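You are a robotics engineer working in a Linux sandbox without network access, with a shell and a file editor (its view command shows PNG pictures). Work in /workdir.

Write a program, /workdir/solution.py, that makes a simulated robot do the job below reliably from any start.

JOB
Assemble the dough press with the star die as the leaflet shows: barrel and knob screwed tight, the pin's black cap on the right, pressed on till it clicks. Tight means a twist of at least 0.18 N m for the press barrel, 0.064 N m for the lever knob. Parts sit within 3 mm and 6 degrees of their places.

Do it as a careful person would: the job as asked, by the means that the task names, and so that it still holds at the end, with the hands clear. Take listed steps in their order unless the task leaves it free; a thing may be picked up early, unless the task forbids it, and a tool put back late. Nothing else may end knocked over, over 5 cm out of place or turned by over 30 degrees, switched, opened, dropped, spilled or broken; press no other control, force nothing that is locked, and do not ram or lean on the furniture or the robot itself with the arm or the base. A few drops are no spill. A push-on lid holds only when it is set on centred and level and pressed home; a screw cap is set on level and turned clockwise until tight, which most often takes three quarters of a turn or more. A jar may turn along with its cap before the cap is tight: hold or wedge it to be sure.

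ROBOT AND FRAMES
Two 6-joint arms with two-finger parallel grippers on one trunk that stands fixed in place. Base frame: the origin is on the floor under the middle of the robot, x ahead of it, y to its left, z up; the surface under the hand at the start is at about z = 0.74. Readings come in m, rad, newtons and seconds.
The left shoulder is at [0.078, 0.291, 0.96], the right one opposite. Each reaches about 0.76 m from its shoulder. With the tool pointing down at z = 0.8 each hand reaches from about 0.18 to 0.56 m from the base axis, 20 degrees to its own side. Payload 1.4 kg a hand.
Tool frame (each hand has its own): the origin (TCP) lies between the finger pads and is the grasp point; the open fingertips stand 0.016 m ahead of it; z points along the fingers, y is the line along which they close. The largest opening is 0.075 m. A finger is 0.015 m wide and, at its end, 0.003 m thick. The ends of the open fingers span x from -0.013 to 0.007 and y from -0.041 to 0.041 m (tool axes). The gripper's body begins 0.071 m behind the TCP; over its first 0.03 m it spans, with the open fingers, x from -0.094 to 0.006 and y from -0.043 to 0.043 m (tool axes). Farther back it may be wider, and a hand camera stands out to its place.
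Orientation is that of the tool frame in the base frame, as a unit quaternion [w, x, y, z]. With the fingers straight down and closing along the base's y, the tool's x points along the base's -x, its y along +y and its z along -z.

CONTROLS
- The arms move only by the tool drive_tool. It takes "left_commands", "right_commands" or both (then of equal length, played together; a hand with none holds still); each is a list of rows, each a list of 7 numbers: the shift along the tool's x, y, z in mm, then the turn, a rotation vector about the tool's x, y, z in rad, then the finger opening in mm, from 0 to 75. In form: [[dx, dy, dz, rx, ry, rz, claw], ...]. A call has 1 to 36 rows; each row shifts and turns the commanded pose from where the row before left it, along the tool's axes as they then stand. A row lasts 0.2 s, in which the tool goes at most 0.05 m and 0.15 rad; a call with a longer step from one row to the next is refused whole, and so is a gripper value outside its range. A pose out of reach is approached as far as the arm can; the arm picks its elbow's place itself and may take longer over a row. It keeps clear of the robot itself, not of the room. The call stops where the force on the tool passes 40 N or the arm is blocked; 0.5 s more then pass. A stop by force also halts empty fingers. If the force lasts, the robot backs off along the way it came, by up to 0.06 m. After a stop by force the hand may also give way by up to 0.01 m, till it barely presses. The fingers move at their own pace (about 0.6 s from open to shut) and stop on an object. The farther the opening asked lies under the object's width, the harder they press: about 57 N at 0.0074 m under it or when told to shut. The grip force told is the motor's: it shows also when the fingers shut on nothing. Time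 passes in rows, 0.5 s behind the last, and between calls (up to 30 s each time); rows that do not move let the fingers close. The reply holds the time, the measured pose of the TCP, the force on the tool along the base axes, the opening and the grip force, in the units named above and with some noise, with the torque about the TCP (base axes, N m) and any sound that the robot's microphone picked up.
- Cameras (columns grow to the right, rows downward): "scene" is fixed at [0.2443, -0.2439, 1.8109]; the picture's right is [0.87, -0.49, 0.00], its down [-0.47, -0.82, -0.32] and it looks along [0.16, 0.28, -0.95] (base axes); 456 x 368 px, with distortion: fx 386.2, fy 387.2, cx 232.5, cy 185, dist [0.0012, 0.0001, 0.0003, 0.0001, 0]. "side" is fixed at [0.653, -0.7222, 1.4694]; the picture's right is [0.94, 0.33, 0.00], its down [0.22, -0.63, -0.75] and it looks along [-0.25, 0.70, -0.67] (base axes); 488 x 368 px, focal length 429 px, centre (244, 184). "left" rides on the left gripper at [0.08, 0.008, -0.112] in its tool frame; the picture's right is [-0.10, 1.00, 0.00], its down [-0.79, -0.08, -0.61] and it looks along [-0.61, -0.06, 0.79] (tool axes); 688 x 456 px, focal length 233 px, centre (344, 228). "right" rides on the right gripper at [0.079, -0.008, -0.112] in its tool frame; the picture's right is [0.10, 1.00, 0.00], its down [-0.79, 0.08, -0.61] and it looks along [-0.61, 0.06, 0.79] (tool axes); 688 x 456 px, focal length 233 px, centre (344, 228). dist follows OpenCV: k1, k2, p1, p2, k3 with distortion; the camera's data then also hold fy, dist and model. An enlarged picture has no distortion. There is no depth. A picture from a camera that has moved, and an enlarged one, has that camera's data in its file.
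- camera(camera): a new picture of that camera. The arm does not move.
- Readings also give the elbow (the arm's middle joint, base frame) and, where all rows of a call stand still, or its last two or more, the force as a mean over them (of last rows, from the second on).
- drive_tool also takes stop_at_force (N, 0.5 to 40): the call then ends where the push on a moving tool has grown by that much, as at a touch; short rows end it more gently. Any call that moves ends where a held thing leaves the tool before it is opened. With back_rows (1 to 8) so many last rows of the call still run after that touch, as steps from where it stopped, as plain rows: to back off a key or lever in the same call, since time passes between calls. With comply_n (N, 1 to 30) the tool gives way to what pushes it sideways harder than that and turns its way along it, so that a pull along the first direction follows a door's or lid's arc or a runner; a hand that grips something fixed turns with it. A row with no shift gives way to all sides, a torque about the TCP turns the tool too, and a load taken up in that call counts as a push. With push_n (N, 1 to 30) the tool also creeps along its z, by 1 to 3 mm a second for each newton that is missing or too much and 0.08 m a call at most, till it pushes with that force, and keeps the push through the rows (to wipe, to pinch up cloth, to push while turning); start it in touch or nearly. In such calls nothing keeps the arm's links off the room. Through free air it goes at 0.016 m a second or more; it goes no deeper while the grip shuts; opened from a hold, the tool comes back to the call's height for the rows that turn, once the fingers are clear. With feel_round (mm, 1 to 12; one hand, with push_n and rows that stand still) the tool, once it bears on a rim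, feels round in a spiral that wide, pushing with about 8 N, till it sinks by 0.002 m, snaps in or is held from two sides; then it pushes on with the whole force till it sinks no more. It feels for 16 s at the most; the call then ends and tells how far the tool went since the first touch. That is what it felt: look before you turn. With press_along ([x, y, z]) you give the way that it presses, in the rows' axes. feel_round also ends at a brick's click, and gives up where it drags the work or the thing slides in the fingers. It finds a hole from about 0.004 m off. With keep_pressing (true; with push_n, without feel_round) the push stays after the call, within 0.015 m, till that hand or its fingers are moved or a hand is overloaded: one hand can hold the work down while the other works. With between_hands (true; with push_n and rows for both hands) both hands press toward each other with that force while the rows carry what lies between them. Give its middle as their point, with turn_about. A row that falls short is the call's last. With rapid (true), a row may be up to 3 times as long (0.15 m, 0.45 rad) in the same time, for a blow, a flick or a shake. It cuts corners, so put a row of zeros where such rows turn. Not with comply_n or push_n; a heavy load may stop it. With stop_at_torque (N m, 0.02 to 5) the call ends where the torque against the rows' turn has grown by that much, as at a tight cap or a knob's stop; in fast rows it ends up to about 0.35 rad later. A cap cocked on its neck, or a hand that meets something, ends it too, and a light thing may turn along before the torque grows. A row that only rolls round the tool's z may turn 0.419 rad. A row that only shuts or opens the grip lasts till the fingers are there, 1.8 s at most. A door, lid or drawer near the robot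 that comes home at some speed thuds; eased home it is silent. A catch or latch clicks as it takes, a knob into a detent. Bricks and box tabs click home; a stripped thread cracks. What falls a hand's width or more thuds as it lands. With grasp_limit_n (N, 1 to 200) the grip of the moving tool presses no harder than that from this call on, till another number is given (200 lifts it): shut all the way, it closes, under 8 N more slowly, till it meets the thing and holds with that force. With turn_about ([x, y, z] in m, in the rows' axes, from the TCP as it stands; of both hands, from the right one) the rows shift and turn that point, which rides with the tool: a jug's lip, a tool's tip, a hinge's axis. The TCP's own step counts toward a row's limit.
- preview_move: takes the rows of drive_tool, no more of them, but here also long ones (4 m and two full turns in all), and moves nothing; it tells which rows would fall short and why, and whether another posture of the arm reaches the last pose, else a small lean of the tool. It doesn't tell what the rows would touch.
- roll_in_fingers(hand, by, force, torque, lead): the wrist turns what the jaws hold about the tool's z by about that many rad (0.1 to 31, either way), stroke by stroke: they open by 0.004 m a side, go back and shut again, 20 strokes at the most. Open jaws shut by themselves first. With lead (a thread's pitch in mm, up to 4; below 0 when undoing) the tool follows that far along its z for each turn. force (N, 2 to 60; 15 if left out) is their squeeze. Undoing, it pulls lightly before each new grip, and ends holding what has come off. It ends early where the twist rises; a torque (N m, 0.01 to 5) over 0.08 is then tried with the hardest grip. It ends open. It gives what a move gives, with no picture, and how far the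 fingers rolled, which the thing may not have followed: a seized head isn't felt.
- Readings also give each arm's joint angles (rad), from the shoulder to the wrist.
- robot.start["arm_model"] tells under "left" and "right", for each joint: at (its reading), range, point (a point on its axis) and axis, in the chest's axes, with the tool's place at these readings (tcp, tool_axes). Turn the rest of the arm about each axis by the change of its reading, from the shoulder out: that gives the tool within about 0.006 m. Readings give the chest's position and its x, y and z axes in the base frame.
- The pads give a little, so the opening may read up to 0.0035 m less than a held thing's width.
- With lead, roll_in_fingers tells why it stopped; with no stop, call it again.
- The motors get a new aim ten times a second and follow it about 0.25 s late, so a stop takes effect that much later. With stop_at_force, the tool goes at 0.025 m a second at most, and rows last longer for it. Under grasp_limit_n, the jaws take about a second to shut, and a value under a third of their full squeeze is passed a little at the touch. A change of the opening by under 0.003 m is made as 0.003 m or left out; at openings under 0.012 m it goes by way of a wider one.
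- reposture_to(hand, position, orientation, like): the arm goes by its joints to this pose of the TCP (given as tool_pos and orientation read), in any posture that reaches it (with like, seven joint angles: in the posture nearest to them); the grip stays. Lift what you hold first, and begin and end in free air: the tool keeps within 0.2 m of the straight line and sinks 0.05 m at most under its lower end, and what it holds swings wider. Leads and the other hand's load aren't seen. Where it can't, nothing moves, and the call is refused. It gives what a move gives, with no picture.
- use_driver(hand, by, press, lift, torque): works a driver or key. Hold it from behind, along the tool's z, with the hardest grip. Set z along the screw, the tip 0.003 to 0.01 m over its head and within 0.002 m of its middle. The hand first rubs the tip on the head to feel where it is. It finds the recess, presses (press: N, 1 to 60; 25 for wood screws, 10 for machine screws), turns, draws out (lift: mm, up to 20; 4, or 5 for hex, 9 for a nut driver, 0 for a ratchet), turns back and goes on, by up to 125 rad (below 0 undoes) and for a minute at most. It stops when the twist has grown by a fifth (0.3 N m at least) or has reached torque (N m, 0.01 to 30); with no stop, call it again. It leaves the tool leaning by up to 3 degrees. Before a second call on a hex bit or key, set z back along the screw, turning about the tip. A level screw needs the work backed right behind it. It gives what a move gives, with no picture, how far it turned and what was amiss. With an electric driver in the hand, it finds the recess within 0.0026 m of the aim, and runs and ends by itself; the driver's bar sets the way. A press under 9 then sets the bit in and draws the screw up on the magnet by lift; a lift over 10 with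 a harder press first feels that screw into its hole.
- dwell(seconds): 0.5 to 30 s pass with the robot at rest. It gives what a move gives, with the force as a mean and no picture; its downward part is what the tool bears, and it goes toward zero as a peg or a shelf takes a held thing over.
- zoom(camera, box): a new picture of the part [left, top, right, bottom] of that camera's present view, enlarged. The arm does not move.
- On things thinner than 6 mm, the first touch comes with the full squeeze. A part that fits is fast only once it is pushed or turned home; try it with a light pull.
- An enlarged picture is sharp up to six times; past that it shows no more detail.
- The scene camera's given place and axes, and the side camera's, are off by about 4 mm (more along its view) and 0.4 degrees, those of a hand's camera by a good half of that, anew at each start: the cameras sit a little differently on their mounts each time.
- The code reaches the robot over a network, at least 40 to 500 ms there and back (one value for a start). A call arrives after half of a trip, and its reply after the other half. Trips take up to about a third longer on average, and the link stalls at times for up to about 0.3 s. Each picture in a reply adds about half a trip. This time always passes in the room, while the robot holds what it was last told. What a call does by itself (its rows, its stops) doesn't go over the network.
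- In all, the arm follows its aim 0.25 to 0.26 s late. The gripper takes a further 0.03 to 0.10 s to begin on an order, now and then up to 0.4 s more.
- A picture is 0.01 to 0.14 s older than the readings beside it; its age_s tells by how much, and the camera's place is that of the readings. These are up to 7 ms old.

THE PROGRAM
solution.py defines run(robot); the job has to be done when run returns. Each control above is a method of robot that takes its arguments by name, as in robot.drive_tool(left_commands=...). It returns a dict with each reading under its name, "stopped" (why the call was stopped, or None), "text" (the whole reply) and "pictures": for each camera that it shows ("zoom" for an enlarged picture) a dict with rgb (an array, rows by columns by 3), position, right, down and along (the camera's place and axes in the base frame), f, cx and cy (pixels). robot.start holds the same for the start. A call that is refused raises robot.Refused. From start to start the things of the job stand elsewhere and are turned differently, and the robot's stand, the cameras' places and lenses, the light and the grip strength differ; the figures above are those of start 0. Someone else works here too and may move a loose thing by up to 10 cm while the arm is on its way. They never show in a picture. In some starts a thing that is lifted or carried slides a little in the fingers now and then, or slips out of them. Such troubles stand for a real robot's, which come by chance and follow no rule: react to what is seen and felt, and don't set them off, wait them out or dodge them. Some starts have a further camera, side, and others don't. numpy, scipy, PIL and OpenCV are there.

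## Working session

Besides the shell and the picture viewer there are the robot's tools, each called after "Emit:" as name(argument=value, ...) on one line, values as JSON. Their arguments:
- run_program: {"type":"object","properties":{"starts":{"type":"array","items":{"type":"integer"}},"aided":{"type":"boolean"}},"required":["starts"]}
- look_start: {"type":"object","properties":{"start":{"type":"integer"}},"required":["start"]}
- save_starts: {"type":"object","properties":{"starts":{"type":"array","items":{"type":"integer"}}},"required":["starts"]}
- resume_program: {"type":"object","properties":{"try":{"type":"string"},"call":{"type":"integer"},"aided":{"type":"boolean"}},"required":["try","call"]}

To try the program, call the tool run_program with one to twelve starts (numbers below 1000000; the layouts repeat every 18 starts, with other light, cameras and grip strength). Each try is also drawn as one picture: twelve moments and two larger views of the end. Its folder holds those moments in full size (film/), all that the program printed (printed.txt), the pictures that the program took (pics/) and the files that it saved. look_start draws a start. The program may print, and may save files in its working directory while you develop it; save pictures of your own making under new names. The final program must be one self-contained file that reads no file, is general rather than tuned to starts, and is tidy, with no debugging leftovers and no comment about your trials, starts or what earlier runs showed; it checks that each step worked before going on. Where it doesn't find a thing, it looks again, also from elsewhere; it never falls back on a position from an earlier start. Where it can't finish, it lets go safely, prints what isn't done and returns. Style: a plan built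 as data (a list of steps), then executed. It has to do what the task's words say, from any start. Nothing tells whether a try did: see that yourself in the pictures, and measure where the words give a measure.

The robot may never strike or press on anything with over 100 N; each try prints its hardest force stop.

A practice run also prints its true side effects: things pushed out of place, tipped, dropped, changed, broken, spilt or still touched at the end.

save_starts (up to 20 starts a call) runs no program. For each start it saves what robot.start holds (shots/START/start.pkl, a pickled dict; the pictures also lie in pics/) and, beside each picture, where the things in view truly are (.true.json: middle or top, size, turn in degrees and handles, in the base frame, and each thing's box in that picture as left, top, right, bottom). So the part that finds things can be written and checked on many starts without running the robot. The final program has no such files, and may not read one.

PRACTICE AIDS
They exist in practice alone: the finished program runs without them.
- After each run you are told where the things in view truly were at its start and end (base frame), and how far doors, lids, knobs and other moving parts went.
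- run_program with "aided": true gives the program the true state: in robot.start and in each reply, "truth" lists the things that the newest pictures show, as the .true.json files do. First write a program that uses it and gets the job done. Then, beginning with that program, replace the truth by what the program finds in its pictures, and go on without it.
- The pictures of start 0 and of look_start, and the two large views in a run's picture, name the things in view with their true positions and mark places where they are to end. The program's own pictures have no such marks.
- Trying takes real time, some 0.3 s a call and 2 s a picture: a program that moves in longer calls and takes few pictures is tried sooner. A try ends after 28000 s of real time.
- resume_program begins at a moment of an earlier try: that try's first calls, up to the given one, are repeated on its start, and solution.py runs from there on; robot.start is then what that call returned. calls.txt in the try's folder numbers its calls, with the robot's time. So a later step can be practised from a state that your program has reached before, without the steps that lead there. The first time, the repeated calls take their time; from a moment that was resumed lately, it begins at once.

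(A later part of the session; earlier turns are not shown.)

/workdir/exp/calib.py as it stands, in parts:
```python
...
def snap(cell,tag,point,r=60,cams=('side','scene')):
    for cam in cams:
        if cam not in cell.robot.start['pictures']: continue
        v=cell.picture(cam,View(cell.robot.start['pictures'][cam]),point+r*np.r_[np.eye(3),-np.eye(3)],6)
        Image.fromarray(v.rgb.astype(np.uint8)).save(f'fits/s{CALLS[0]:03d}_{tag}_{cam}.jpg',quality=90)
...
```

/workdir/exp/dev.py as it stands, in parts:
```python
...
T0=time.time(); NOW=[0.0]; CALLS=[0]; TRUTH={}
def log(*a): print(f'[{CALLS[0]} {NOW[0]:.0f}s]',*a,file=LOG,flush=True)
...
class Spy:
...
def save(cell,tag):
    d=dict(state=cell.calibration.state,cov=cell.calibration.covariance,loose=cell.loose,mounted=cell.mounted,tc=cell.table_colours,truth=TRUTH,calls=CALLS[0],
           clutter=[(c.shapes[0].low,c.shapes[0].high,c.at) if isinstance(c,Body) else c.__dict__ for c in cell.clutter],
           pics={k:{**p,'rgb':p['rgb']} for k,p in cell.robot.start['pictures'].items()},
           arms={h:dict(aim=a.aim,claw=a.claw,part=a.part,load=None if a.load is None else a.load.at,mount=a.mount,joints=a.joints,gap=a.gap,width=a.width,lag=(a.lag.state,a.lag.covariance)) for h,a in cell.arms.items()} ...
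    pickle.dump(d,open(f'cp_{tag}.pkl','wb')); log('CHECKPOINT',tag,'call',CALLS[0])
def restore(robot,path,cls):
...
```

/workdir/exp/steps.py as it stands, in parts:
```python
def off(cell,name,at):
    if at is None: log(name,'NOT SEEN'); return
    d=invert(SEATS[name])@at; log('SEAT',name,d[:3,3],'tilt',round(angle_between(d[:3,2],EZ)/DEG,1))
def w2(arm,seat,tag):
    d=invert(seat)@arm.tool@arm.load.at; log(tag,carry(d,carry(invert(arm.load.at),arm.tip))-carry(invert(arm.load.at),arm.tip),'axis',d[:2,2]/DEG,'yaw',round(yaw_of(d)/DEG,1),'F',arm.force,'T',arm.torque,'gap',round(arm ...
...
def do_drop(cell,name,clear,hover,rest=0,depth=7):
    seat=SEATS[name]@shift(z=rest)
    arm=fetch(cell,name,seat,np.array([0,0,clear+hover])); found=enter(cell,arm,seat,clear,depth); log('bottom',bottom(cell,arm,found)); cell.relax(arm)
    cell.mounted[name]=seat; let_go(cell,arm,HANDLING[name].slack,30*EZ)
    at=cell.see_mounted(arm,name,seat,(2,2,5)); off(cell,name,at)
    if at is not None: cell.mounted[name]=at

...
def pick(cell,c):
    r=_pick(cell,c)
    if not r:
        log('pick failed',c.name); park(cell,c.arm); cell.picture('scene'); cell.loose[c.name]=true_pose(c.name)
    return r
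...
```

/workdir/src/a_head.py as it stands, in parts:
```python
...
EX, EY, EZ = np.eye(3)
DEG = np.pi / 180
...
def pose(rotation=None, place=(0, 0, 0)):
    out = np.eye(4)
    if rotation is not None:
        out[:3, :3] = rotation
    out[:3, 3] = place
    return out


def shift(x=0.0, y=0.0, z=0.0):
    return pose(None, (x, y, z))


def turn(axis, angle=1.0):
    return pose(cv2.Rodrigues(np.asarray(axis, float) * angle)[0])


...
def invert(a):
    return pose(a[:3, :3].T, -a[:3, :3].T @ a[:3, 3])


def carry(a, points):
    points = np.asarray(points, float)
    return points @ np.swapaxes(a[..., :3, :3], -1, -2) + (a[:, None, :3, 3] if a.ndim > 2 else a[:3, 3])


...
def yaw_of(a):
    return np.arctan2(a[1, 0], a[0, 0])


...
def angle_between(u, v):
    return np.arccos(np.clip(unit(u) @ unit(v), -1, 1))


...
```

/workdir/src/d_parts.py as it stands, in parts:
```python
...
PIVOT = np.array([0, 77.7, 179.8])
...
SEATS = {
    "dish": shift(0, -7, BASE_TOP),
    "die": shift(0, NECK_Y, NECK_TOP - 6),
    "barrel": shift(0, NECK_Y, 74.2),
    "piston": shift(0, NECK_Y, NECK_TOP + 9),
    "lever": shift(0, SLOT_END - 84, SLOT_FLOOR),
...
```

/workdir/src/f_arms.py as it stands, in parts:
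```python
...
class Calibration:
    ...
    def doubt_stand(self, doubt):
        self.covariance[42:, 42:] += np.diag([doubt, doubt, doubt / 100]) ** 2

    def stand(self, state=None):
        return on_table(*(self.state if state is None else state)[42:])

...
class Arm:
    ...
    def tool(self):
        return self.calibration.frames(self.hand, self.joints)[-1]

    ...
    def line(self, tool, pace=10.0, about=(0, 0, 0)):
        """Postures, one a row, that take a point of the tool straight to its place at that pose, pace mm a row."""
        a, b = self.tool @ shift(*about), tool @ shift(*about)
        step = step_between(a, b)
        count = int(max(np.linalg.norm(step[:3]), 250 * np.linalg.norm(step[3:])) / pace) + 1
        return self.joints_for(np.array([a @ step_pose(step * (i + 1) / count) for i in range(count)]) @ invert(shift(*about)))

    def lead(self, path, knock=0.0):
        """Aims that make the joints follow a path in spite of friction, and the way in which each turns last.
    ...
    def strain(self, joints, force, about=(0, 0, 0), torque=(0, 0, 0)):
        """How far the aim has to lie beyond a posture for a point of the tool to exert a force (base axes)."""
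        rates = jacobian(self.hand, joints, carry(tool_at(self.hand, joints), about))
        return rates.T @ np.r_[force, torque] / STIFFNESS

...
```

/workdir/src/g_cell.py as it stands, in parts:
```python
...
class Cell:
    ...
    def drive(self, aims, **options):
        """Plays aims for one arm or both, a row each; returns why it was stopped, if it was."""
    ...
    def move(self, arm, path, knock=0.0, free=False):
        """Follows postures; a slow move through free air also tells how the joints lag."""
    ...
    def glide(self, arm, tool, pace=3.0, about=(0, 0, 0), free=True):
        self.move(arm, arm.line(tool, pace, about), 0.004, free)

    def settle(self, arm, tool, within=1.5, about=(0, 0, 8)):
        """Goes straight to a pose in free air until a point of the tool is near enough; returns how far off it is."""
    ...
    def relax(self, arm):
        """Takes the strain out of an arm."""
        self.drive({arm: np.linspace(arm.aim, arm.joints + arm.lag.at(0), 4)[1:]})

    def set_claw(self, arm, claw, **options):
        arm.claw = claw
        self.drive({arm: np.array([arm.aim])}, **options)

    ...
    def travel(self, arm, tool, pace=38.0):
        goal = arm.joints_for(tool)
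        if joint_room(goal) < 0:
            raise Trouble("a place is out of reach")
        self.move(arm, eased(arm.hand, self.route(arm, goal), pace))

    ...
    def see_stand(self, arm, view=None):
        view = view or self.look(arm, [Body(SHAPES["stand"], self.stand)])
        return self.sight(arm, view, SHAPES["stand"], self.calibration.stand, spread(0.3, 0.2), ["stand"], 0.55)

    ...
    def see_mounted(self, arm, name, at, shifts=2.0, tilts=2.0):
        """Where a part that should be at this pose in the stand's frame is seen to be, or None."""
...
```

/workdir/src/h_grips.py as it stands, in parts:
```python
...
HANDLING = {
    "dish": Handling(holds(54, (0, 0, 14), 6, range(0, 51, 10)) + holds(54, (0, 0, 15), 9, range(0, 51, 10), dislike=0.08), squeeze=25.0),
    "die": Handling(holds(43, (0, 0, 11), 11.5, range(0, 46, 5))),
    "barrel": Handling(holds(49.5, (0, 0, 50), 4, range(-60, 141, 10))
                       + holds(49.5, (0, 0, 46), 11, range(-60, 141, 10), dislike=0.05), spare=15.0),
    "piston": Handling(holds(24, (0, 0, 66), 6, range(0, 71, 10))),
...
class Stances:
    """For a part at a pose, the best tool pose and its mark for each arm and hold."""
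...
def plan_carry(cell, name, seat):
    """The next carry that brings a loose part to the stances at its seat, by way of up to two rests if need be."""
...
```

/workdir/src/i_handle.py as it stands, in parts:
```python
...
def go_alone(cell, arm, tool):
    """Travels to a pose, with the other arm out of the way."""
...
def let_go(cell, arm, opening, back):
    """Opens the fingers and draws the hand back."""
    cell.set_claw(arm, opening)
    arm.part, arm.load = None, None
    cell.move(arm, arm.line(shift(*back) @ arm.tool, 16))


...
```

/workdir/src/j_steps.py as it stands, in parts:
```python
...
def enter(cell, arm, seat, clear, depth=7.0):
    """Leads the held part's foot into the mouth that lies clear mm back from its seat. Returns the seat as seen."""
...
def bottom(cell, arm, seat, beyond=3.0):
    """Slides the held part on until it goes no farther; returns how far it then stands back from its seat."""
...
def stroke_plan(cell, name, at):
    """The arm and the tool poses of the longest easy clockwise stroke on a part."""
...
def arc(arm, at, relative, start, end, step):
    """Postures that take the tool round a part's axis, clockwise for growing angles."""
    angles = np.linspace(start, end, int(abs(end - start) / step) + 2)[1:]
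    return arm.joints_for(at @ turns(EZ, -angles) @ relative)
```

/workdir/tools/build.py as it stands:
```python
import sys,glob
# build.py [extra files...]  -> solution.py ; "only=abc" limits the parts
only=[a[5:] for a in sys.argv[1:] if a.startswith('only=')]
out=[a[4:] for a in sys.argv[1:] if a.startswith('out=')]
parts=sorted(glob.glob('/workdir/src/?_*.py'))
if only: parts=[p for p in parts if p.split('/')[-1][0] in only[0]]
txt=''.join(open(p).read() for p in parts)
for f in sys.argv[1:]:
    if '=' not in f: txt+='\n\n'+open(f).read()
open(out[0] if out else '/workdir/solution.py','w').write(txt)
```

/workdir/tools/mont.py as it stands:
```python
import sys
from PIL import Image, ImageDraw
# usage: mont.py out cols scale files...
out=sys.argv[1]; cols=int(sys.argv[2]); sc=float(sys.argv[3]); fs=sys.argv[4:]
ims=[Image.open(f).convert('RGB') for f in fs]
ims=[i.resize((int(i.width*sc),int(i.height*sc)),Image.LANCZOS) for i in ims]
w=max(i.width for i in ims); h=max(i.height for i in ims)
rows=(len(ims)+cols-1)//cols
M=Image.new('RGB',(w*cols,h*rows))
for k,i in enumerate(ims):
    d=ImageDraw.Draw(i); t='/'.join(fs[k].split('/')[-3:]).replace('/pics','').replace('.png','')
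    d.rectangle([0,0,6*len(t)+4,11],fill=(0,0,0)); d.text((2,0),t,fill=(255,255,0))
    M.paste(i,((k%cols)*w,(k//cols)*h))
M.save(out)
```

```bash
cd /workdir; cat > exp/e9.py <<'E'
def tip_edge(tool,way):
    w=tool[:3,:3].T@way
    return np.array([np.interp(w[0],(-0.08,0.08),(-6.5,5.5)),0,16])
def run(robot):
    robot=Spy(robot); cell=restore(robot,'/workdir/runs/021_start7/cp_pin.pkl',Cell)
    cell.mounted['lever']=SEATS['lever']; L=cell.arms['left']; Rt=cell.arms['right']
    ex=cell.stand[:3,0]
    cell.mounted['pin']=SEATS['pin']@shift(z=4); let_go(cell,L,36,-ex*24)
    cell.set_claw(L,0.0); s=cell.see_stand(L); log('pin seen',cell.see_mounted(L,'pin',cell.mounted['pin'],(1,1,4),1))
    edge=tip_edge(L.tool,ex); head=carry(s@SEATS['pin'],[0,0,70])
    def at(d): return shift(*(head+ex*d-carry(L.tool,edge)))@L.tool
    cell.settle(L,at(-8),about=edge)
    for _ in range(2):
        cell.glide(L,at(2),2,edge,False); log('push',(carry(L.tool,edge)-head)@s[:3,:3],L.force)
    cell.relax(L); cell.mounted['pin']=SEATS['pin']; log('relaxed',(carry(L.tool,edge)-head)@s[:3,:3],L.force)
    snap(cell,'pinhome',carry(cell.stand,PIVOT),50); log(TRUTH['pivot pin']['centre'],TRUTH['press stand'])
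    seat=SEATS['cap']
    stances=Stances(cell,'cap',cell.stand@shift(3)@seat,ex*28,HANDLING['cap'].slack,['cap']); stances.marks[0]=0
    c=plan_carry(cell,'cap',stances); log('plan',c.arm.hand,c.mark,c.rest,angle_between(c.hold[:3,2],-EZ)/DEG)
    rel=invert(cell.loose['cap'])@c.start; Rt.claw=HANDLING['cap'].wide
    globals()['go_alone']=lambda cell,arm,tool: cell.travel(arm,tool)
    assert pick(cell,c)
    cell.travel(Rt,shift(*ex*28)@c.end); save(cell,'capheld')
    found=enter(cell,Rt,seat,14.2,6); log('bottom',bottom(cell,Rt,found)); w2(Rt,found,'cap'); log('left',(carry(L.tool,edge)-head)@s[:3,:3],L.force)
    snap(cell,'cap',carry(cell.stand,PIVOT),50); log(TRUTH['pivot pin']['centre'],TRUTH['pin cap']['centre'],TRUTH['press stand'])
    cell.relax(Rt); save(cell,'capon')
    base={a:a.joints for a in (L,Rt)}; pts={L:edge,Rt:Rt.tip}; sg={L:1,Rt:-1}
    for F in (3,6,9,12,15,18,22,26,30):
        aims={}
        for a in (L,Rt):
            st=a.strain(base[a],sg[a]*F*ex,pts[a]); aims[a]=np.linspace(a.aim,base[a]+st+a.lag.at(np.sign(st)*(np.abs(st)>0.004)),4)[1:]
        cell.heard=''; cell.drive(aims)
        log(F,'L',(carry(L.tool,edge)-head)@s[:3,:3],L.force@s[:3,:3],'R',carry(invert(s)@Rt.tool,Rt.tip)-seat[:3,3],Rt.force@s[:3,:3])
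        if 'click' in cell.heard: break
    snap(cell,'pressed',carry(cell.stand,PIVOT),50); log(TRUTH['pivot pin']['centre'],TRUTH['pin cap']['centre'],TRUTH['press stand'])
    cell.drive({a:np.linspace(a.aim,base[a]+a.lag.at(0),7)[1:] for a in (L,Rt)})
    cell.mounted['cap']=seat; let_go(cell,Rt,36,ex*25); cell.move(L,L.line(shift(*-ex*25)@L.tool))
    off(cell,'cap',cell.see_mounted(Rt,'cap',seat,(1,1,3),1)); off(cell,'pin',cell.see_mounted(L,'pin',SEATS['pin'],(1,1,3),1))
    snap(cell,'done',carry(cell.stand,PIVOT),50); log(TRUTH['pivot pin']['centre'],TRUTH['pin cap']['centre'],TRUTH['press stand'])
    save(cell,'cap')
E
python3 tools/build.py exp/dev.py exp/calib.py exp/steps.py exp/e9.py
```

```text
(no output)
```

Emit:
resume_program(try="021_start7", call=325, aided=true)

```text
start 7: the program ran to its end; ended at 543 s after 56 calls; force stops 0; side effects: none; picture: runs/022_start7/film.png
truly, at the start (base frame, m): press stand middle [0.496, 0.088, 0.837], turned -88.0 degrees; catch dish middle [0.326, 0.316, 0.751], turned -92.0 degrees; star die middle [0.31, -0.022, 0.747], turned 122.0 degrees; press piston middle [0.44, -0.127, 0.777], turned 175.0 degrees; press lever middle [0.445, 0.376, 0.756], turned 55.0 degrees; pivot pin middle [0.544, 0.265, 0.78], turned 51.0 degrees; press barrel middle [0.528, -0.046, 0.775], turned 87.0 degrees; pin cap middle [0.443, -0.027, 0.749], turned -164.0 degrees; lever knob middle [0.382, -0.013, 0.757], turned 116.0 degrees; salt dough tub middle [0.358, -0.33, 0.771], turned -78.0 degrees; brown carton left bottom flap middle [0.323, -0.515, 0.748], turned to 0.0 degrees (shut 90.0, open 0.0); brown carton front bottom flap middle [0.319, -0.545, 0.742], turned to 0.0 degrees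 (shut 90.0, open 0.0); brown carton left wall middle [0.403, -0.515, 0.748], turned to 2.0 degrees (shut 90.0, open 0.0); play colour box middle [0.483, -0.325, 0.765], turned -97.0 degrees; brown carton left top flap middle [0.483, -0.515, 0.748], turned to 0.0 degrees (shut 90.0, open 0.0); pin block middle [0.544, 0.265, 0.762], turned -129.0 degrees
truly, at the end (base frame, m): press stand middle [0.495, 0.085, 0.837], turned -87.0 degrees; catch dish middle [0.488, 0.085, 0.771], turned -113.0 degrees; press piston middle [0.489, 0.084, 0.87], turned -163.0 degrees; press lever middle [0.501, 0.087, 0.924], turned -89.0 degrees; pivot pin middle [0.573, 0.092, 0.919], turned -177.0 degrees; press barrel middle [0.488, 0.084, 0.85], turned 105.0 degrees; pin cap middle [0.575, 0.06, 0.919], turned -177.0 degrees; lever knob middle [0.382, -0.013, 0.757], turned 116.0 degrees; pin block middle [0.544, 0.265, 0.762], turned -129.0 degrees; dough press leaflet middle [0.759, 0.044, 0.873], turned -83.0 degrees; noodle die middle [0.328, -0.1, 0.747], turned 90.0 degrees; play colour box middle [0.483, -0.325, 0.765], turned -97.0 degrees; salt dough tub middle [0.358, -0.33, 0.771], turned -78.0 degrees
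truly, parts that move: brown carton left bottom flap turns from 90 (shut) to 0 (open) degrees: 0 at the start, 0 to 0 on the way, 0 at the end; brown carton front bottom flap turns from 90 (shut) to 0 (open) degrees: 0 at the start, 0 to 0 on the way, 0 at the end; brown carton left wall turns from 90 (shut) to 0 (open) degrees: 2 at the start, 2 to 2 on the way, 2 at the end; brown carton left top flap turns from 90 (shut) to 0 (open) degrees: 0 at the start, 0 to 0 on the way, 0 at the end
```

```bash
cd /workdir; cut -c1-260 runs/022_start7/log.txt | grep -v "fit 0"; python3 tools/mont.py view/m.png 4 0.8 runs/022_start7/fits/s*.jpg
```

```text
[331 486s] pin seen [[ -0.03   0.01  -1.    30.47]
 [  0.     1.     0.01  77.27]
 [  1.     0.    -0.03 179.84]
 [  0.     0.     0.     1.  ]]
[334 491s]   settle 1.3 calls 3
[335 493s] push [ 1.37 -0.61 -0.72] [3.  0.3 0.9]
[336 495s] push [0.79 1.16 1.6 ] [-0.8 -0.5 -0.5]
[337 496s] relaxed [-0.68  2.01  1.5 ] [-1.8 -0.3 -0.2]
[339 496s] [0.572, 0.091, 0.919] {'name': 'press stand', 'centre': [0.495, 0.085, 0.837], 'size': [0.11, 0.215, 0.194], 'yaw': -87.0, 'tilt': 0, 'foot_top_z': [0.74, 0.934]}
[339 496s] plan right 0.697424848272464 None 25.000000000000004
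[345 507s]   settle 1.5 calls 4
[349 515s] CHECKPOINT capheld call 349
[353 518s]   settle 1.3 calls 2
[356 521s]   slide-target [-0.24  1.14  0.56] axis [ 0.07 -0.09] yaw -91.0 F [-0.9 -1.5  0.2] T [-0.02  0.01  0.03] gap 21.1
[357 523s]   slide-target [0.28 0.96 1.26] axis [0.23 0.01] yaw -91.4 F [-2.1 -3.3 -0.8] T [ 0.01 -0.02  0.03] gap 21.1
[357 523s] bottom -1.736336581682714
[357 523s] cap [ 0.28  0.96 -1.74] axis [0.23 0.01] yaw -91.4 F [-2.1 -3.3 -0.8] T [ 0.01 -0.02  0.03] gap 21.1
[357 523s] left [-1.09  2.34  1.94] [-0.2 -0.4 -0.7]
[359 523s] [0.573, 0.094, 0.919] [0.575, 0.06, 0.919] {'name': 'press stand', 'centre': [0.495, 0.085, 0.837], 'size': [0.11, 0.215, 0.194], 'yaw': -87.0, 'tilt': 0, 'foot_top_z': [0.74, 0.935]}
[360 525s] CHECKPOINT capon call 360
[361 526s] 3 L [0.69 1.77 2.15] [-2.1   0.01 -0.7 ] R [ 0.19 -0.24  1.18] [ 4.73 -1.54 -1.1 ]
[362 527s] 6 L [1.58 1.24 1.51] [-5.41  1.87 -0.6 ] R [-1.02 -0.28  1.57] [ 6.68 -0.63 -0.5 ]
[363 528s] 9 L [ 2.69 -0.61  1.76] [-7.59 -1.62  0.4 ] R [-2.19 -1.06  1.88] [ 9.58 -0.58 -1.1 ]
[364 529s] 12 L [ 3.63 -0.    2.51] [-10.53   1.63   0.  ] R [-3.46 -1.86  2.19] [10.83  0.36 -0.4 ]
[365 531s]   text: heard: snap
[365 531s] 15 L [ 5.19 -1.21  2.61] [-13.33  -0.23  -0.8 ] R [-4.53 -2.67  2.31] [13.4  -0.27 -1.9 ]
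[366 532s] 18 L [ 6.11 -1.07  3.03] [-15.62   0.08  -0.6 ] R [-5.69 -3.35  2.63] [17.66  0.82 -2.  ]
[367 533s] 22 L [ 7.06 -2.04  3.99] [-18.56   1.23  -0.3 ] R [-7.25 -4.13  2.31] [20.75 -1.44 -0.61]
[368 534s] 26 L [ 8.58 -2.15  4.25] [-21.78  -1.11  -0.7 ] R [-8.72 -5.    2.71] [24.18 -0.91 -0.01]
[369 536s] 30 L [10.04 -3.11  4.85] [-25.9    0.7   -0.29] R [-10.27  -5.57   3.01] [28.63 -0.03 -0.71]
[371 536s] [0.573, 0.092, 0.919] [0.575, 0.06, 0.919] {'name': 'press stand', 'centre': [0.495, 0.085, 0.837], 'size': [0.11, 0.215, 0.194], 'yaw': -87.0, 'tilt': 0, 'foot_top_z': [0.74, 0.934]}
[377 541s] SEAT cap [ 1.1  -0.05  0.14] tilt 0.4
[379 541s] SEAT pin [-0.4 -0.3  2.3] tilt 0.6
[381 541s] [0.573, 0.092, 0.919] [0.575, 0.06, 0.919] {'name': 'press stand', 'centre': [0.495, 0.085, 0.837], 'size': [0.11, 0.215, 0.194], 'yaw': -87.0, 'tilt': 0, 'foot_top_z': [0.74, 0.934]}
[381 541s] CHECKPOINT cap call 381
```

View /workdir/view/m.png

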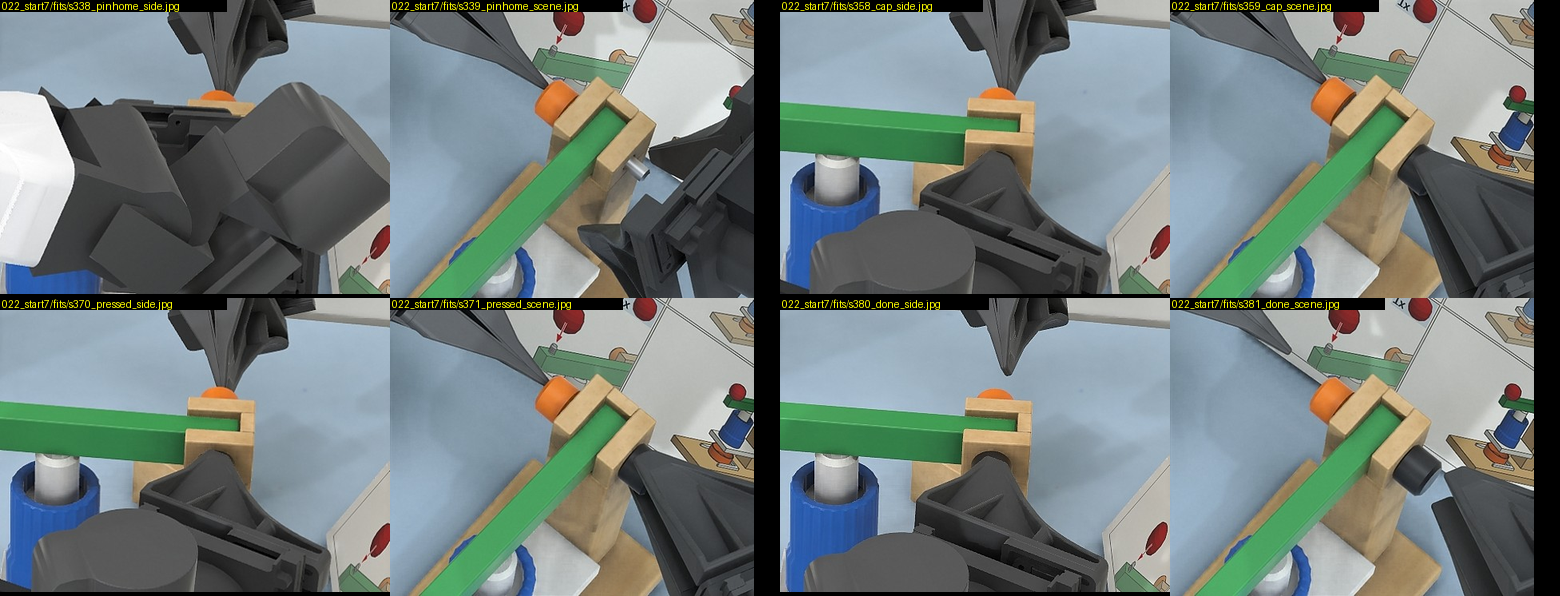

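```bash
cd /workdir; sed -n '/^def run/,$p' runs/019_start7/solution.py; grep -v "fit 0" runs/019_start7/log.txt | cut -c1-220 | head -60
```

```text
def run(robot):
    robot=Spy(robot); cell=restore(robot,'/workdir/runs/011_start7/cp_barrel.pkl',Cell)
    name='barrel'; H=HANDLING[name]; z=7.3
    at=cell.stand@SEATS[name]@shift(z=z)
    arm,first,span=stroke_plan(cell,name,at); rel=invert(at)@first; log(arm.hand,span/DEG,'tilt',angle_between(first[:3,2],-EZ)/DEG,rel[:3,3])
    arm.claw=H.slack; go_alone(cell,arm,shift(z=25)@first); yaw0=yaw_of(at)
    for k in range(9):
        s=cell.see_stand(arm); s=cell.stand if s is None else s
        m=cell.see_mounted(arm,name,SEATS[name]@shift(z=z),(1,1,2)); off(cell,name,m); log('stand',s[:2,3],round(yaw_of(s)/DEG,1))
        if m is not None: z=(invert(SEATS[name])@m)[2,3]
        at=pose(turn(EZ,yaw0)[:3,:3],carry(s@SEATS[name],[0,0,z]))
        cell.settle(arm,at@rel); cell.set_claw(arm,0,grasp_limit_n=25)
        def state(tag):
            d=invert(at)@arm.tool@invert(rel); log(tag,'ang',round(-yaw_of(d)/DEG,1),'pos',d[:3,3],'tilt',d[:2,2]/DEG,'F',arm.force,'T',arm.torque,'gap',round(arm.gap,1))
        state('closed'); ab=carry(invert(rel),[0,0,45]); F=-8*EZ
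        n=3; stop=None
        for i in range(n):
            path=arc(arm,at,rel,span*i/n,span*(i+1)/n,0.09)
            aims,_=arm.lead(path); aims=aims+[arm.strain(q,F,ab) for q in np.r_[[arm.joints],path]]
            if i==0: cell.drive({arm:np.linspace(arm.aim,aims[0],4)[1:]}); state('pressed')
            stop=cell.drive({arm:aims[1:]},stop_at_torque=0.35); state(f'turn {i}')
            if stop: break
        cell.relax(arm); state('relaxed'); cell.set_claw(arm,H.slack); cell.calibration.doubt_stand(3)
        ang=-yaw_of(invert(at)@arm.tool@invert(rel))
        cell.move(arm,arc(arm,at,rel,ang,0,0.12),free=True)
        save(cell,f's{k}')
        if stop: break
    s=cell.see_stand(arm); m=cell.see_mounted(arm,name,SEATS[name]@shift(z=z),(1,1,2)); off(cell,name,m); log('stand',s[:2,3],round(yaw_of(s)/DEG,1))
    log('real',time.time()-T0)
[99 171s] left 135.0 tilt 29.99999999999999 [ 2.95 -2.95 52.21]
[104 180s] SEAT barrel [-0.51  0.65  6.69] tilt 0.5
[104 180s] stand [496.8   87.62] -88.1
[106 184s]   settle 1.2 calls 2
[107 185s] closed ang -0.2 pos [-0.93 -0.55 -1.1 ] tilt [-0.07 -0.  ] F [-0.4  0.3  0.1] T [-0.19 -0.16  0.01] gap 48.4
[108 186s] pressed ang -0.2 pos [-0.28 -1.67 -1.95] tilt [-0.27  0.22] F [ 2.4 -2.3  7. ] T [0.08 0.06 0.04] gap 48.4
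[109 189s] turn 0 ang 44.5 pos [-0.83 -3.07 -2.11] tilt [0.3  0.75] F [ 3.  -1.1  7.7] T [-0.17  0.14  0.05] gap 48.4
[110 191s] turn 1 ang 89.6 pos [-3.   -2.27 -3.07] tilt [0.93 0.72] F [-2.1  0.6  6.9] T [-0.1  -0.11  0.05] gap 48.4
[111 194s] turn 2 ang 135.2 pos [-3.69 -0.98 -3.51] tilt [1.37 0.09] F [-1.7  0.5  6.2] T [-0.06 -0.25  0.02] gap 48.4
[112 195s] relaxed ang 135.6 pos [-1.83 -0.93 -2.01] tilt [ 1.1  -0.06] F [-3.   1.2 -2. ] T [ 0.   -0.15  0.03] gap 48.4
[114 201s] CHECKPOINT s0 call 114
[117 201s] SEAT barrel [-0.75  0.72  5.25] tilt 0.5
[117 201s] stand [495.51  87.41] -88.1
[119 204s]   settle 1.4 calls 2
[120 206s] closed ang 0.3 pos [-0.74  0.07  0.84] tilt [0.13 0.03] F [ 2.2 -0.6  1.1] T [-0.03 -0.04  0.02] gap 48.4
[121 207s] pressed ang 0.3 pos [-1.32 -0.6  -0.41] tilt [-0.04  0.25] F [-1.  -0.2  5.6] T [0.19 0.28 0.  ] gap 48.4
[122 210s] turn 0 ang 44.0 pos [-2.03 -0.61 -0.81] tilt [0.22 0.2 ] F [0.4 0.  6.9] T [-0.23 -0.26  0.07] gap 48.4
[123 212s] turn 1 ang 89.1 pos [-2.66 -0.92 -1.65] tilt [0.59 0.5 ] F [-2.4  0.8  7.2] T [ 0.05 -0.07  0.07] gap 48.4
[124 214s] turn 2 ang 134.8 pos [-3.2  -0.05 -2.03] tilt [ 0.97 -0.01] F [-3.   0.3  5.8] T [ 0.01 -0.07  0.03] gap 48.4
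[125 216s] relaxed ang 134.9 pos [-1.66  0.35 -0.31] tilt [ 0.75 -0.19] F [ 0.6  0.8 -0.6] T [ 0.   -0.16  0.03] gap 48.4
[127 222s] CHECKPOINT s1 call 127
[130 222s] SEAT barrel [-0.53  0.74  4.4 ] tilt 0.5
[130 222s] stand [495.41  87.38] -88.1
[131 224s]   settle 1.1 calls 1
[132 226s] closed ang -0.1 pos [-0.07 -0.04  0.65] tilt [0.13 0.38] F [-4.8  2.1 -0.2] T [-0.2  -0.22 -0.01] gap 48.4
[133 227s] pressed ang -0.2 pos [-1.23 -0.52 -0.59] tilt [0.05 0.63] F [-1.   1.3  5.5] T [-0.06 -0.01 -0.02] gap 48.4
[134 229s] turn 0 ang 43.7 pos [-1.5  -0.36 -0.59] tilt [ 0.25 -0.06] F [0.4 0.5 7.3] T [-0.29 -0.3   0.04] gap 48.4
[135 232s] turn 1 ang 89.6 pos [-1.98 -0.52 -1.58] tilt [0.51 0.37] F [-2.   0.6  7.5] T [-0.05 -0.11  0.02] gap 48.4
[136 234s] turn 2 ang 134.9 pos [-2.71  0.42 -1.84] tilt [ 0.98 -0.09] F [-1.9  0.   8. ] T [-0.1  -0.12  0.08] gap 48.4
[137 235s] relaxed ang 135.1 pos [-1.54  0.52 -0.25] tilt [ 0.81 -0.15] F [-0.9 -0.3  0.9] T [-0.07 -0.33  0.06] gap 48.4
[139 241s] CHECKPOINT s2 call 139
[142 241s] SEAT barrel [-0.5   0.72  3.3 ] tilt 0.5
[142 241s] stand [496.13  86.72] -87.9
[143 243s]   settle 1.2 calls 1
[144 244s] closed ang -0.0 pos [-0.15 -1.27  0.18] tilt [0.2  0.37] F [0.4 0.3 1.1] T [-0.07 -0.15 -0.05] gap 48.4
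[145 246s] pressed ang -0.2 pos [-1.03 -1.66 -0.98] tilt [0.04 0.62] F [ 0.4 -0.6  7.2] T [ 0.03  0.   -0.01] gap 48.4
[146 248s] turn 0 ang 44.2 pos [-2.37 -1.64 -1.44] tilt [0.36 0.25] F [ 0.3 -0.8  8. ] T [-0.1  -0.03  0.05] gap 48.4
[147 250s] turn 1 ang 89.2 pos [-2.87 -2.04 -2.49] tilt [0.78 0.52] F [-1.2  1.   8.5] T [-0.08  0.14  0.07] gap 48.4
[148 253s] turn 2 ang 134.8 pos [-4.1  -0.43 -2.34] tilt [ 1.41 -0.02] F [-2.1  1.4  6.9] T [-0.13 -0.21  0.06] gap 48.4
[149 254s] relaxed ang 135.1 pos [-1.48 -0.68 -0.83] tilt [ 1.17 -0.21] F [-4.1  1.5  0.4] T [ 0.03 -0.27 -0.07] gap 48.4
[151 260s] CHECKPOINT s3 call 151
[154 260s] SEAT barrel [-0.58  0.79  2.06] tilt 0.6
[154 260s] stand [495.9   86.66] -87.9
[155 262s]   settle 1.2 calls 1
[156 263s] closed ang -0.2 pos [-1.33  0.15  0.6 ] tilt [-0.03  0.01] F [ 3.2 -2.9  0.5] T [0.14 0.33 0.06] gap 48.4
[157 264s] pressed ang -0.1 pos [-0.68 -1.28 -1.06] tilt [-0.13  0.37] F [ 0.9 -0.5  6.7] T [0.16 0.24 0.02] gap 48.4
[158 267s] turn 0 ang 44.2 pos [-2.46 -1.62 -1.5 ] tilt [0.36 0.32] F [1.  0.5 8.6] T [-0.27 -0.16  0.1 ] gap 48.4
[159 270s] turn 1 ang 89.2 pos [-3.66 -1.98 -2.35] tilt [0.87 0.57] F [-3.3  2.1  7.3] T [-0.19 -0.22  0.06] gap 48.4
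[160 272s] turn 2 ang 134.5 pos [-4.16 -0.05 -2.65] tilt [ 1.14 -0.11] F [-3.3  0.5  8.1] T [ 0.08 -0.07  0.04] gap 48.4
[161 273s] relaxed ang 134.8 pos [-1.71 -0.56 -1.05] tilt [ 0.97 -0.22] F [-0.4  0.2  1.6] T [ 0.05 -0.13 -0.03] gap 48.4
[163 279s] CHECKPOINT s4 call 163
[166 279s] SEAT barrel [-0.55  0.77  1.04] tilt 0.5
[166 279s] stand [495.68  86.98] -87.9
[169 284s]   settle 0.9 calls 3
[170 285s] closed ang -0.2 pos [-0.55  0.61  3.47] tilt [-0.02  0.03] F [-1.2  0.8  0.4] T [-0.07 -0.18 -0.02] gap 48.4
[171 286s] pressed ang -0.1 pos [ 0.17 -0.51  2.73] tilt [-0.08  0.25] F [0.7 0.2 5.9] T [-0.05 -0.12 -0.06] gap 48.4
[172 289s] turn 0 ang 43.0 pos [-1.44  0.48  1.81] tilt [ 0.15 -0.41] F [ 0.5 -0.4  8.8] T [ 0.   -0.14  0.36] gap 48.4
[173 291s] STOP drive_tool stopped in row 3 (left hand): the torque grew by the amount asked; the commanded pose is now the measured one
[173 291s] turn 1 ang 53.5 pos [0.01 2.69 2.15] tilt [-0.59 -0.8 ] F [-0.5 -0.9  1.6] T [-0.02  0.04 -0.1 ] gap 48.8
[174 292s] relaxed ang 53.5 pos [0.21 2.57 2.05] tilt [-0.6  -0.78] F [-0.3  0.5  0.8] T [-0.06  0.01 -0.1 ] gap 48.8
```

```bash
cd /workdir; cat > exp/e10.py <<'E'
def run(robot):
    robot=Spy(robot); cell=restore(robot,'/workdir/runs/022_start7/cp_cap.pkl',Cell)
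    cell.mounted['cap']=SEATS['cap']
    do_drop(cell,'knob',6.7,20,4,depth=4); snap(cell,'knob',carry(cell.stand@SEATS['knob'],[0,0,10]),50); log(TRUTH['lever knob'],TRUTH['press lever']); save(cell,'knobon')
    name='knob'; H=HANDLING[name]; z=(invert(SEATS[name])@cell.mounted[name])[2,3]
    at=cell.stand@SEATS[name]@shift(z=z)
    arm,first,span=stroke_plan(cell,name,at); rel=invert(at)@first; log(arm.hand,span/DEG,'tilt',angle_between(first[:3,2],-EZ)/DEG,rel[:3,3])
    arm.claw=H.slack; go_alone(cell,arm,shift(z=30)@first); yaw0=yaw_of(at)
    for k in range(9):
        s=cell.see_stand(arm); s=cell.stand if s is None else s
        m=cell.see_mounted(arm,name,SEATS[name]@shift(z=z),(2,2,2),0.5); off(cell,name,m); log('stand',s[:2,3],round(yaw_of(s)/DEG,1))
        m=SEATS[name]@shift(z=z) if m is None else m
        z=(invert(SEATS[name])@m)[2,3]
        at=pose(turn(EZ,yaw0)[:3,:3],(s@m)[:3,3])
        cell.settle(arm,at@rel); cell.set_claw(arm,0,grasp_limit_n=20)
        def state(tag):
            d=invert(at)@arm.tool@invert(rel); log(tag,'ang',round(-yaw_of(d)/DEG,1),'pos',d[:3,3],'tilt',d[:2,2]/DEG,'F',arm.force,'T',arm.torque,'gap',round(arm.gap,1))
        state('closed'); ab=carry(invert(rel),[0,0,17]); F=-4*EZ
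        n=3; stop=None
        for i in range(n):
            path=arc(arm,at,rel,span*i/n,span*(i+1)/n,0.06)
            aims,_=arm.lead(path); aims=aims+[arm.strain(q,F,ab) for q in np.r_[[arm.joints],path]]
            if i==0: cell.drive({arm:np.linspace(arm.aim,aims[0],4)[1:]}); state('pressed')
            stop=cell.drive({arm:aims[1:]},stop_at_torque=0.15); state(f'turn {i}')
            if stop: break
        if stop:
            save(cell,'tight'); base=arm.joints
            for T in (0,0.1,0.2,0.3,0.4,0.5,0.7,1.0):
                st=arm.strain(base,F,ab,-T*EZ); cell.drive({arm:np.r_[np.linspace(arm.aim,base+st+arm.lag.at(0),4)[1:],[base+st+arm.lag.at(0)]*3]}); state(f'T {T}')
            break
        cell.relax(arm); state('relaxed'); cell.set_claw(arm,H.slack); cell.calibration.doubt_stand(3)
        ang=-yaw_of(invert(at)@arm.tool@invert(rel))
        cell.move(arm,arc(arm,at,rel,ang,0,0.12),free=True)
        save(cell,f's{k}')
    cell.relax(arm); let_go(cell,arm,H.slack,30*EZ)
    s=cell.see_stand(arm); m=cell.see_mounted(arm,name,SEATS[name]@shift(z=z),(2,2,2),0.5); off(cell,name,m); log('stand',s[:2,3],round(yaw_of(s)/DEG,1))
    snap(cell,'knob',carry(cell.stand@SEATS['knob'],[0,0,10]),50); log(TRUTH['lever knob'],TRUTH['press lever']); save(cell,'end')
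    log('real',time.time()-T0)
E
python3 tools/build.py exp/dev.py exp/calib.py exp/steps.py exp/e10.py
```

```text
(no output)
```

Emit:
resume_program(try="022_start7", call=381, aided=true)

```text
start 7: the program ran to its end; ended at 713 s after 106 calls; force stops 0; side effects: none; picture: runs/023_start7/film.png
truly, at the start (base frame, m): press stand middle [0.496, 0.088, 0.837], turned -88.0 degrees; catch dish middle [0.326, 0.316, 0.751], turned -92.0 degrees; star die middle [0.31, -0.022, 0.747], turned 122.0 degrees; press piston middle [0.44, -0.127, 0.777], turned 175.0 degrees; press lever middle [0.445, 0.376, 0.756], turned 55.0 degrees; pivot pin middle [0.544, 0.265, 0.78], turned 51.0 degrees; press barrel middle [0.528, -0.046, 0.775], turned 87.0 degrees; pin cap middle [0.443, -0.027, 0.749], turned -164.0 degrees; lever knob middle [0.382, -0.013, 0.757], turned 116.0 degrees; salt dough tub middle [0.358, -0.33, 0.771], turned -78.0 degrees; brown carton left bottom flap middle [0.323, -0.515, 0.748], turned to 0.0 degrees (shut 90.0, open 0.0); brown carton front bottom flap middle [0.319, -0.545, 0.742], turned to 0.0 degrees (shut 90.0, open 0.0); brown carton left wall middle [0.403, -0.515, 0.748], turned to 2.0 degrees (shut 90.0, open 0.0); play colour box middle [0.483, -0.325, 0.765], turned -97.0 degrees; brown carton left top flap middle [0.483, -0.515, 0.748], turned to 0.0 degrees (shut 90.0, open 0.0); pin block middle [0.544, 0.265, 0.762], turned -129.0 degrees
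truly, at the end (base frame, m): press stand middle [0.494, 0.1, 0.837], turned -95.0 degrees; catch dish middle [0.487, 0.101, 0.771], turned -121.0 degrees; press piston middle [0.487, 0.101, 0.87], turned -172.0 degrees; press lever middle [0.499, 0.099, 0.924], turned -96.0 degrees; pivot pin middle [0.572, 0.094, 0.919], turned 175.0 degrees; press barrel middle [0.487, 0.1, 0.85], turned 96.0 degrees; pin cap middle [0.569, 0.062, 0.919], turned 175.0 degrees; lever knob middle [0.424, 0.13, 0.778], turned 112.0 degrees; salt dough tub middle [0.358, -0.33, 0.771], turned -78.0 degrees; pin block middle [0.544, 0.265, 0.762], turned -129.0 degrees; noodle die middle [0.328, -0.1, 0.747], turned 90.0 degrees; brown carton left bottom flap middle [0.323, -0.515, 0.748], turned to 0.0 degrees (shut 90.0, open 0.0); brown carton front bottom flap middle [0.319, -0.545, 0.742], turned to 0.0 degrees (shut 90.0, open 0.0); play colour box middle [0.483, -0.325, 0.765], turned -97.0 degrees; brown carton left wall middle [0.403, -0.515, 0.748], turned to 2.0 degrees (shut 90.0, open 0.0); dough press leaflet middle [0.759, 0.044, 0.873], turned -83.0 degrees
truly, parts that move: brown carton left bottom flap turns from 90 (shut) to 0 (open) degrees: 0 at the start, 0 to 0 on the way, 0 at the end; brown carton front bottom flap turns from 90 (shut) to 0 (open) degrees: 0 at the start, 0 to 0 on the way, 0 at the end; brown carton left wall turns from 90 (shut) to 0 (open) degrees: 2 at the start, 2 to 2 on the way, 2 at the end; brown carton left top flap turns from 90 (shut) to 0 (open) degrees: 0 at the start, 0 to 0 on the way, 0 at the end
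```

```bash
cd /workdir; cut -c1-230 runs/023_start7/log.txt | head -70; python3 tools/mont.py view/m.png 3 0.7 runs/023_start7/fits/s*.jpg $(ls runs/023_start7/fits/*knob.jpg | head -8)
```

```text
[384 554s]    fit 001_knob sup 0.82 cov 0.94 n 190 f 699 moved [-1.4  1.  -1.9  0.  -0.   0.1] sd [0.3 0.1 0.2 0.2 0.2 5. ]
[389 562s]   settle 0.8 calls 5
[392 566s]    fit 002_knob sup 0.87 cov 0.87 n 234 f 1002 moved [-0.4  0.2 -0.2  0.2  1.  -0. ] sd [0.2 0.1 0.1 0.3 0.7 0.7]
[394 568s]    fit 003_stand sup 0.94 cov 0.95 n 473 f 403 moved [-2.5  1.9  0.5 -0.  -0.   0.4] sd [0.1 0.2 0.3 0.2 0.1 0.1]
[395 568s]    fit 004_knob sup 0.72 cov 0.90 n 257 f 1002 moved [-0.2  0.4  0.1 -0.2  0.3 -0. ] sd [0.3 0.1 0.1 0.3 0.8 0.7]
[399 576s]   settle 5.6 calls 4
[400 576s]    fit 005_stand sup 0.92 cov 0.96 n 446 f 403 moved [ 1.1 -0.4  0.2 -0.1 -0.1  0. ] sd [0.1 0.2 0.3 0.2 0.1 0.1]
[401 576s]    fit 006_knob sup 0.75 cov 0.89 n 239 f 1008 moved [ 0.2 -0.2 -0.  -0.3 -0.3  0. ] sd [0.2 0.1 0.1 0.3 0.8 0.7]
[402 578s]   settle 1.8 calls 1
[403 578s]    fit 007_stand sup 0.92 cov 0.96 n 438 f 396 moved [ 1.9 -1.2 -0.2 -0.1 -0.1 -0.1] sd [0.1 0.2 0.4 0.2 0.1 0.1]
[404 578s]    fit 008_knob sup 0.77 cov 0.88 n 234 f 1012 moved [ 0.2 -0.2  0.   0.  -0.1  0. ] sd [0.2 0.1 0.1 0.3 0.8 0.7]
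[405 580s]   slide-target [-0.47  0.13  0.28] axis [0.06 0.01] yaw -120.6 F [ 0.8 -1.1  2.3] T [0.04 0.02 0.  ] gap 33.1
[406 582s]   slide-target [-0.08  0.33  5.54] axis [-0.18 -0.33] yaw -120.6 F [ 1.6 -1.4  5.2] T [0.05 0.   0.01] gap 33.1
[406 582s] bottom 2.537775933038194
[410 586s]    fit 009_stand sup 0.93 cov 0.96 n 439 f 416 moved [ 0.4 -0.7 -0.3 -0.1 -0.  -0.1] sd [0.1 0.2 0.4 0.2 0.1 0.1]
[411 586s]    fit 010_knob sup 0.55 cov 0.93 n 194 f 699 moved [ 2.8 -1.1 -2.4  4.1  0.5 -0. ] sd [0.3 0.4 0.3 1.1 0.9 2. ]
[411 586s] SEAT knob [ 2.82 -1.13  1.56] tilt 4.1
[413 586s] {'name': 'lever knob', 'centre': [0.427, 0.078, 0.951], 'size': [0.034, 0.034, 0.034], 'yaw': 155.0, 'tilt': 33, 'foot_top_z': [0.927, 0.976]} {'name': 'press lever', 'centre': [0.501, 0.087, 0.924], 'size': [0.016, 0.1
[413 586s] CHECKPOINT knobon call 413
[413 586s] left 119.99999999999999 tilt 29.99999999999999 [ 2.83 -4.91 21.81]
[415 590s]    fit 011_stand sup 0.92 cov 0.96 n 398 f 430 moved [ 0.4  0.2 -0.3 -0.1  0.2  0.3] sd [0.1 0.4 0.4 0.2 0.1 0.1]
[416 590s]    fit 012_stand sup 0.91 cov 0.97 n 399 f 430 moved [ 0.2  0.1 -0.2 -0.1  0.1  0.1] sd [0.1 0.4 0.4 0.2 0.1 0.1]
[417 590s]    fit 013_knob sup 0.58 cov 0.96 n 205 f 699 moved [ 0.5  1.4 -2.9 -0.   0.1 -0. ] sd [0.2 0.3 0.2 0.5 0.4 0.5]
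[417 590s] SEAT knob [ 0.52  1.37 -1.3 ] tilt 0.1
[417 590s] stand [495.43  84.63] -86.9
[419 594s]   settle 1.2 calls 2
[420 596s] closed ang 0.1 pos [-0.05 -1.18 -3.48] tilt [0.09 0.26] F [ 0.1 -0.1 -0.2] T [-0.05 -0.01 -0.05] gap 33.9
[421 597s] pressed ang 0.2 pos [-0.08 -1.93 -4.69] tilt [-0.18  0.74] F [ 1.3 -0.1  3.3] T [-0.03 -0.01  0.03] gap 33.9
[422 600s] turn 0 ang 39.9 pos [-3.47 -4.95 -5.17] tilt [1.05 1.1 ] F [ 0.3 -1.2  3.8] T [ 0.   -0.04  0.06] gap 33.9
[423 603s] turn 1 ang 79.6 pos [-4.92 -5.79 -5.18] tilt [1.66 1.74] F [-1.9  1.2  1.3] T [-0.01 -0.07  0.  ] gap 33.9
[424 606s] turn 2 ang 119.0 pos [-6.22 -3.78 -4.96] tilt [1.74 1.06] F [-2.6  1.2  2.4] T [ 0.02 -0.04  0.02] gap 33.9
[425 607s] relaxed ang 119.1 pos [-5.96 -4.31 -4.07] tilt [1.75 1.09] F [ 1.2 -0.3  2.1] T [0.02 0.   0.02] gap 33.9
[427 612s]   text: heard: thud
[427 612s] CHECKPOINT s0 call 427
[428 612s]    fit 014_stand sup 0.95 cov 0.89 n 371 f 395 moved [ 0.7  0.   0.1 -0.   0.   0. ] sd [0.1 0.4 0.4 0.2 0.1 0.1]
[429 612s]    fit 015_stand sup 0.95 cov 0.88 n 371 f 395 moved [ 0.   0.1 -0.  -0.   0.1 -0.1] sd [0.1 0.3 0.3 0.2 0.1 0.1]
[430 612s]    fit 016_knob sup 0.04 cov 0.01 n 207 f 699 moved [ 0.3 -0.3 -0.1  0.   0.  -0. ] sd [0.6 1.4 0.7 0.5 0.5 0.5]
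[430 612s] knob NOT SEEN
[430 612s] stand [495.42  84.06] -86.9
[431 614s]   settle 1.1 calls 1
[432 617s] closed ang 0.0 pos [-0.42 -0.27 -0.48] tilt [-0.05 -0.07] F [ 1.8 -2.1  0.2] T [ 0.    0.04 -0.04] gap 6.6
[433 619s] pressed ang -0.1 pos [-1.51 -0.33 -2.24] tilt [-0.11  0.26] F [-0.2 -0.5  4.3] T [ 0.02 -0.07  0.02] gap 6.6
[434 624s] turn 0 ang 39.0 pos [-6.45 -2.31 -2.64] tilt [1.18 0.77] F [ 1.1 -1.   5.1] T [-0.01 -0.03  0.16] gap 6.6
[435 627s] turn 1 ang 78.5 pos [-6.62 -1.46 -3.21] tilt [1.32 0.59] F [-1.7  0.7  1.5] T [-0.01 -0.06  0.12] gap 6.6
[436 631s] turn 2 ang 118.6 pos [-6.14  1.1  -3.21] tilt [1.54 0.31] F [-1.2  1.4  1.9] T [ 0.02 -0.01  0.15] gap 6.6
[437 632s] relaxed ang 118.5 pos [-6.01  1.42 -2.31] tilt [1.5  0.24] F [-0.9 -0.4  0.8] T [0.04 0.02 0.01] gap 6.6
[439 638s] CHECKPOINT s1 call 439
[440 638s]    fit 017_stand sup 0.94 cov 0.87 n 369 f 394 moved [-0.   0.2 -0.  -0.   0.   0. ] sd [0.1 0.3 0.4 0.2 0.1 0.1]
[441 638s]    fit 018_stand sup 0.93 cov 0.87 n 370 f 394 moved [-0. -0. -0. -0.  0.  0.] sd [0.1 0.3 0.3 0.2 0.1 0.1]
[442 638s]    fit 019_knob sup 0.03 cov 0.01 n 206 f 697 moved [-0.4 -0.4 -0.5  0.  -0.   0. ] sd [0.6 1.4 0.7 0.5 0.5 0.5]
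[442 638s] knob NOT SEEN
[442 638s] stand [495.71  84.14] -86.9
[443 640s]   settle 1.0 calls 1
[444 643s] closed ang -0.1 pos [-0.56 -1.6   1.72] tilt [-0.12  0.35] F [-0.9  0.6  0.5] T [-0.01  0.02  0.02] gap 0.0
[445 644s] pressed ang 0.4 pos [ 0.7  -6.31 -1.07] tilt [-0.54  1.77] F [-1.2  0.7 -0.6] T [0.01 0.   0.04] gap 0.0
[446 647s] turn 0 ang 40.3 pos [-3.02 -8.3  -2.79] tilt [0.99 2.01] F [-1.  -0.5  5.1] T [ 0.03 -0.04  0.05] gap 0.0
[447 650s] turn 1 ang 79.7 pos [-3.57 -8.52 -8.19] tilt [1.37 2.43] F [-2.   1.5  2.2] T [ 0.01 -0.02  0.01] gap 0.0
[448 653s] turn 2 ang 119.7 pos [-2.83 -9.48 -7.39] tilt [1.21 2.24] F [-2.2  0.5  1. ] T [ 0.   -0.04  0.01] gap 0.0
[449 654s] relaxed ang 119.8 pos [ -1.97 -10.33  -5.99] tilt [1.19 2.25] F [1.4 0.3 1.1] T [0.   0.02 0.01] gap 0.0
[451 660s] CHECKPOINT s2 call 451
[452 660s]    fit 020_stand sup 0.86 cov 0.87 n 380 f 393 moved [-8.1 -1.6 -0.5 -0.   0.  -4.7] sd [0.1 0.2 0.3 0.1 0.1 0.1]
[453 660s]    fit 021_stand sup 0.90 cov 0.89 n 389 f 394 moved [-0.5  0.  -0.5 -0.   0.  -0.2] sd [0.1 0.2 0.3 0.1 0.1 0.1]
[454 660s]    fit 022_knob sup 0.06 cov 0.01 n 157 f 699 moved [ 0.4  2.2  2.7 -0.  -0.   0. ] sd [0.9 1.3 1.  0.5 0.5 0.5]
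[454 660s] knob NOT SEEN
[454 660s] stand [493.71  92.14] -91.6
[455 663s]   settle 1.1 calls 1
[456 666s] closed ang 0.1 pos [-2.24 -3.06  0.51] tilt [0.3  0.67] F [ 0.  -0.8  0.6] T [0.   0.03 0.04] gap 0.0
[457 668s] pressed ang 0.4 pos [-2.27 -5.26 -1.22] tilt [0.14 1.33] F [ 1.2 -0.6  3.5] T [ 0.05 -0.04 -0.01] gap 0.0
[458 670s] turn 0 ang 40.5 pos [-3.44 -7.24 -1.79] tilt [1.09 1.21] F [ 0.  -0.2  5.1] T [ 0.06 -0.08  0.05] gap 0.0
[459 674s] turn 1 ang 80.1 pos [ -4.88 -12.35  -9.14] tilt [1.37 2.95] F [-2.6  0.3  2. ] T [0.02 0.01 0.05] gap 0.0
```

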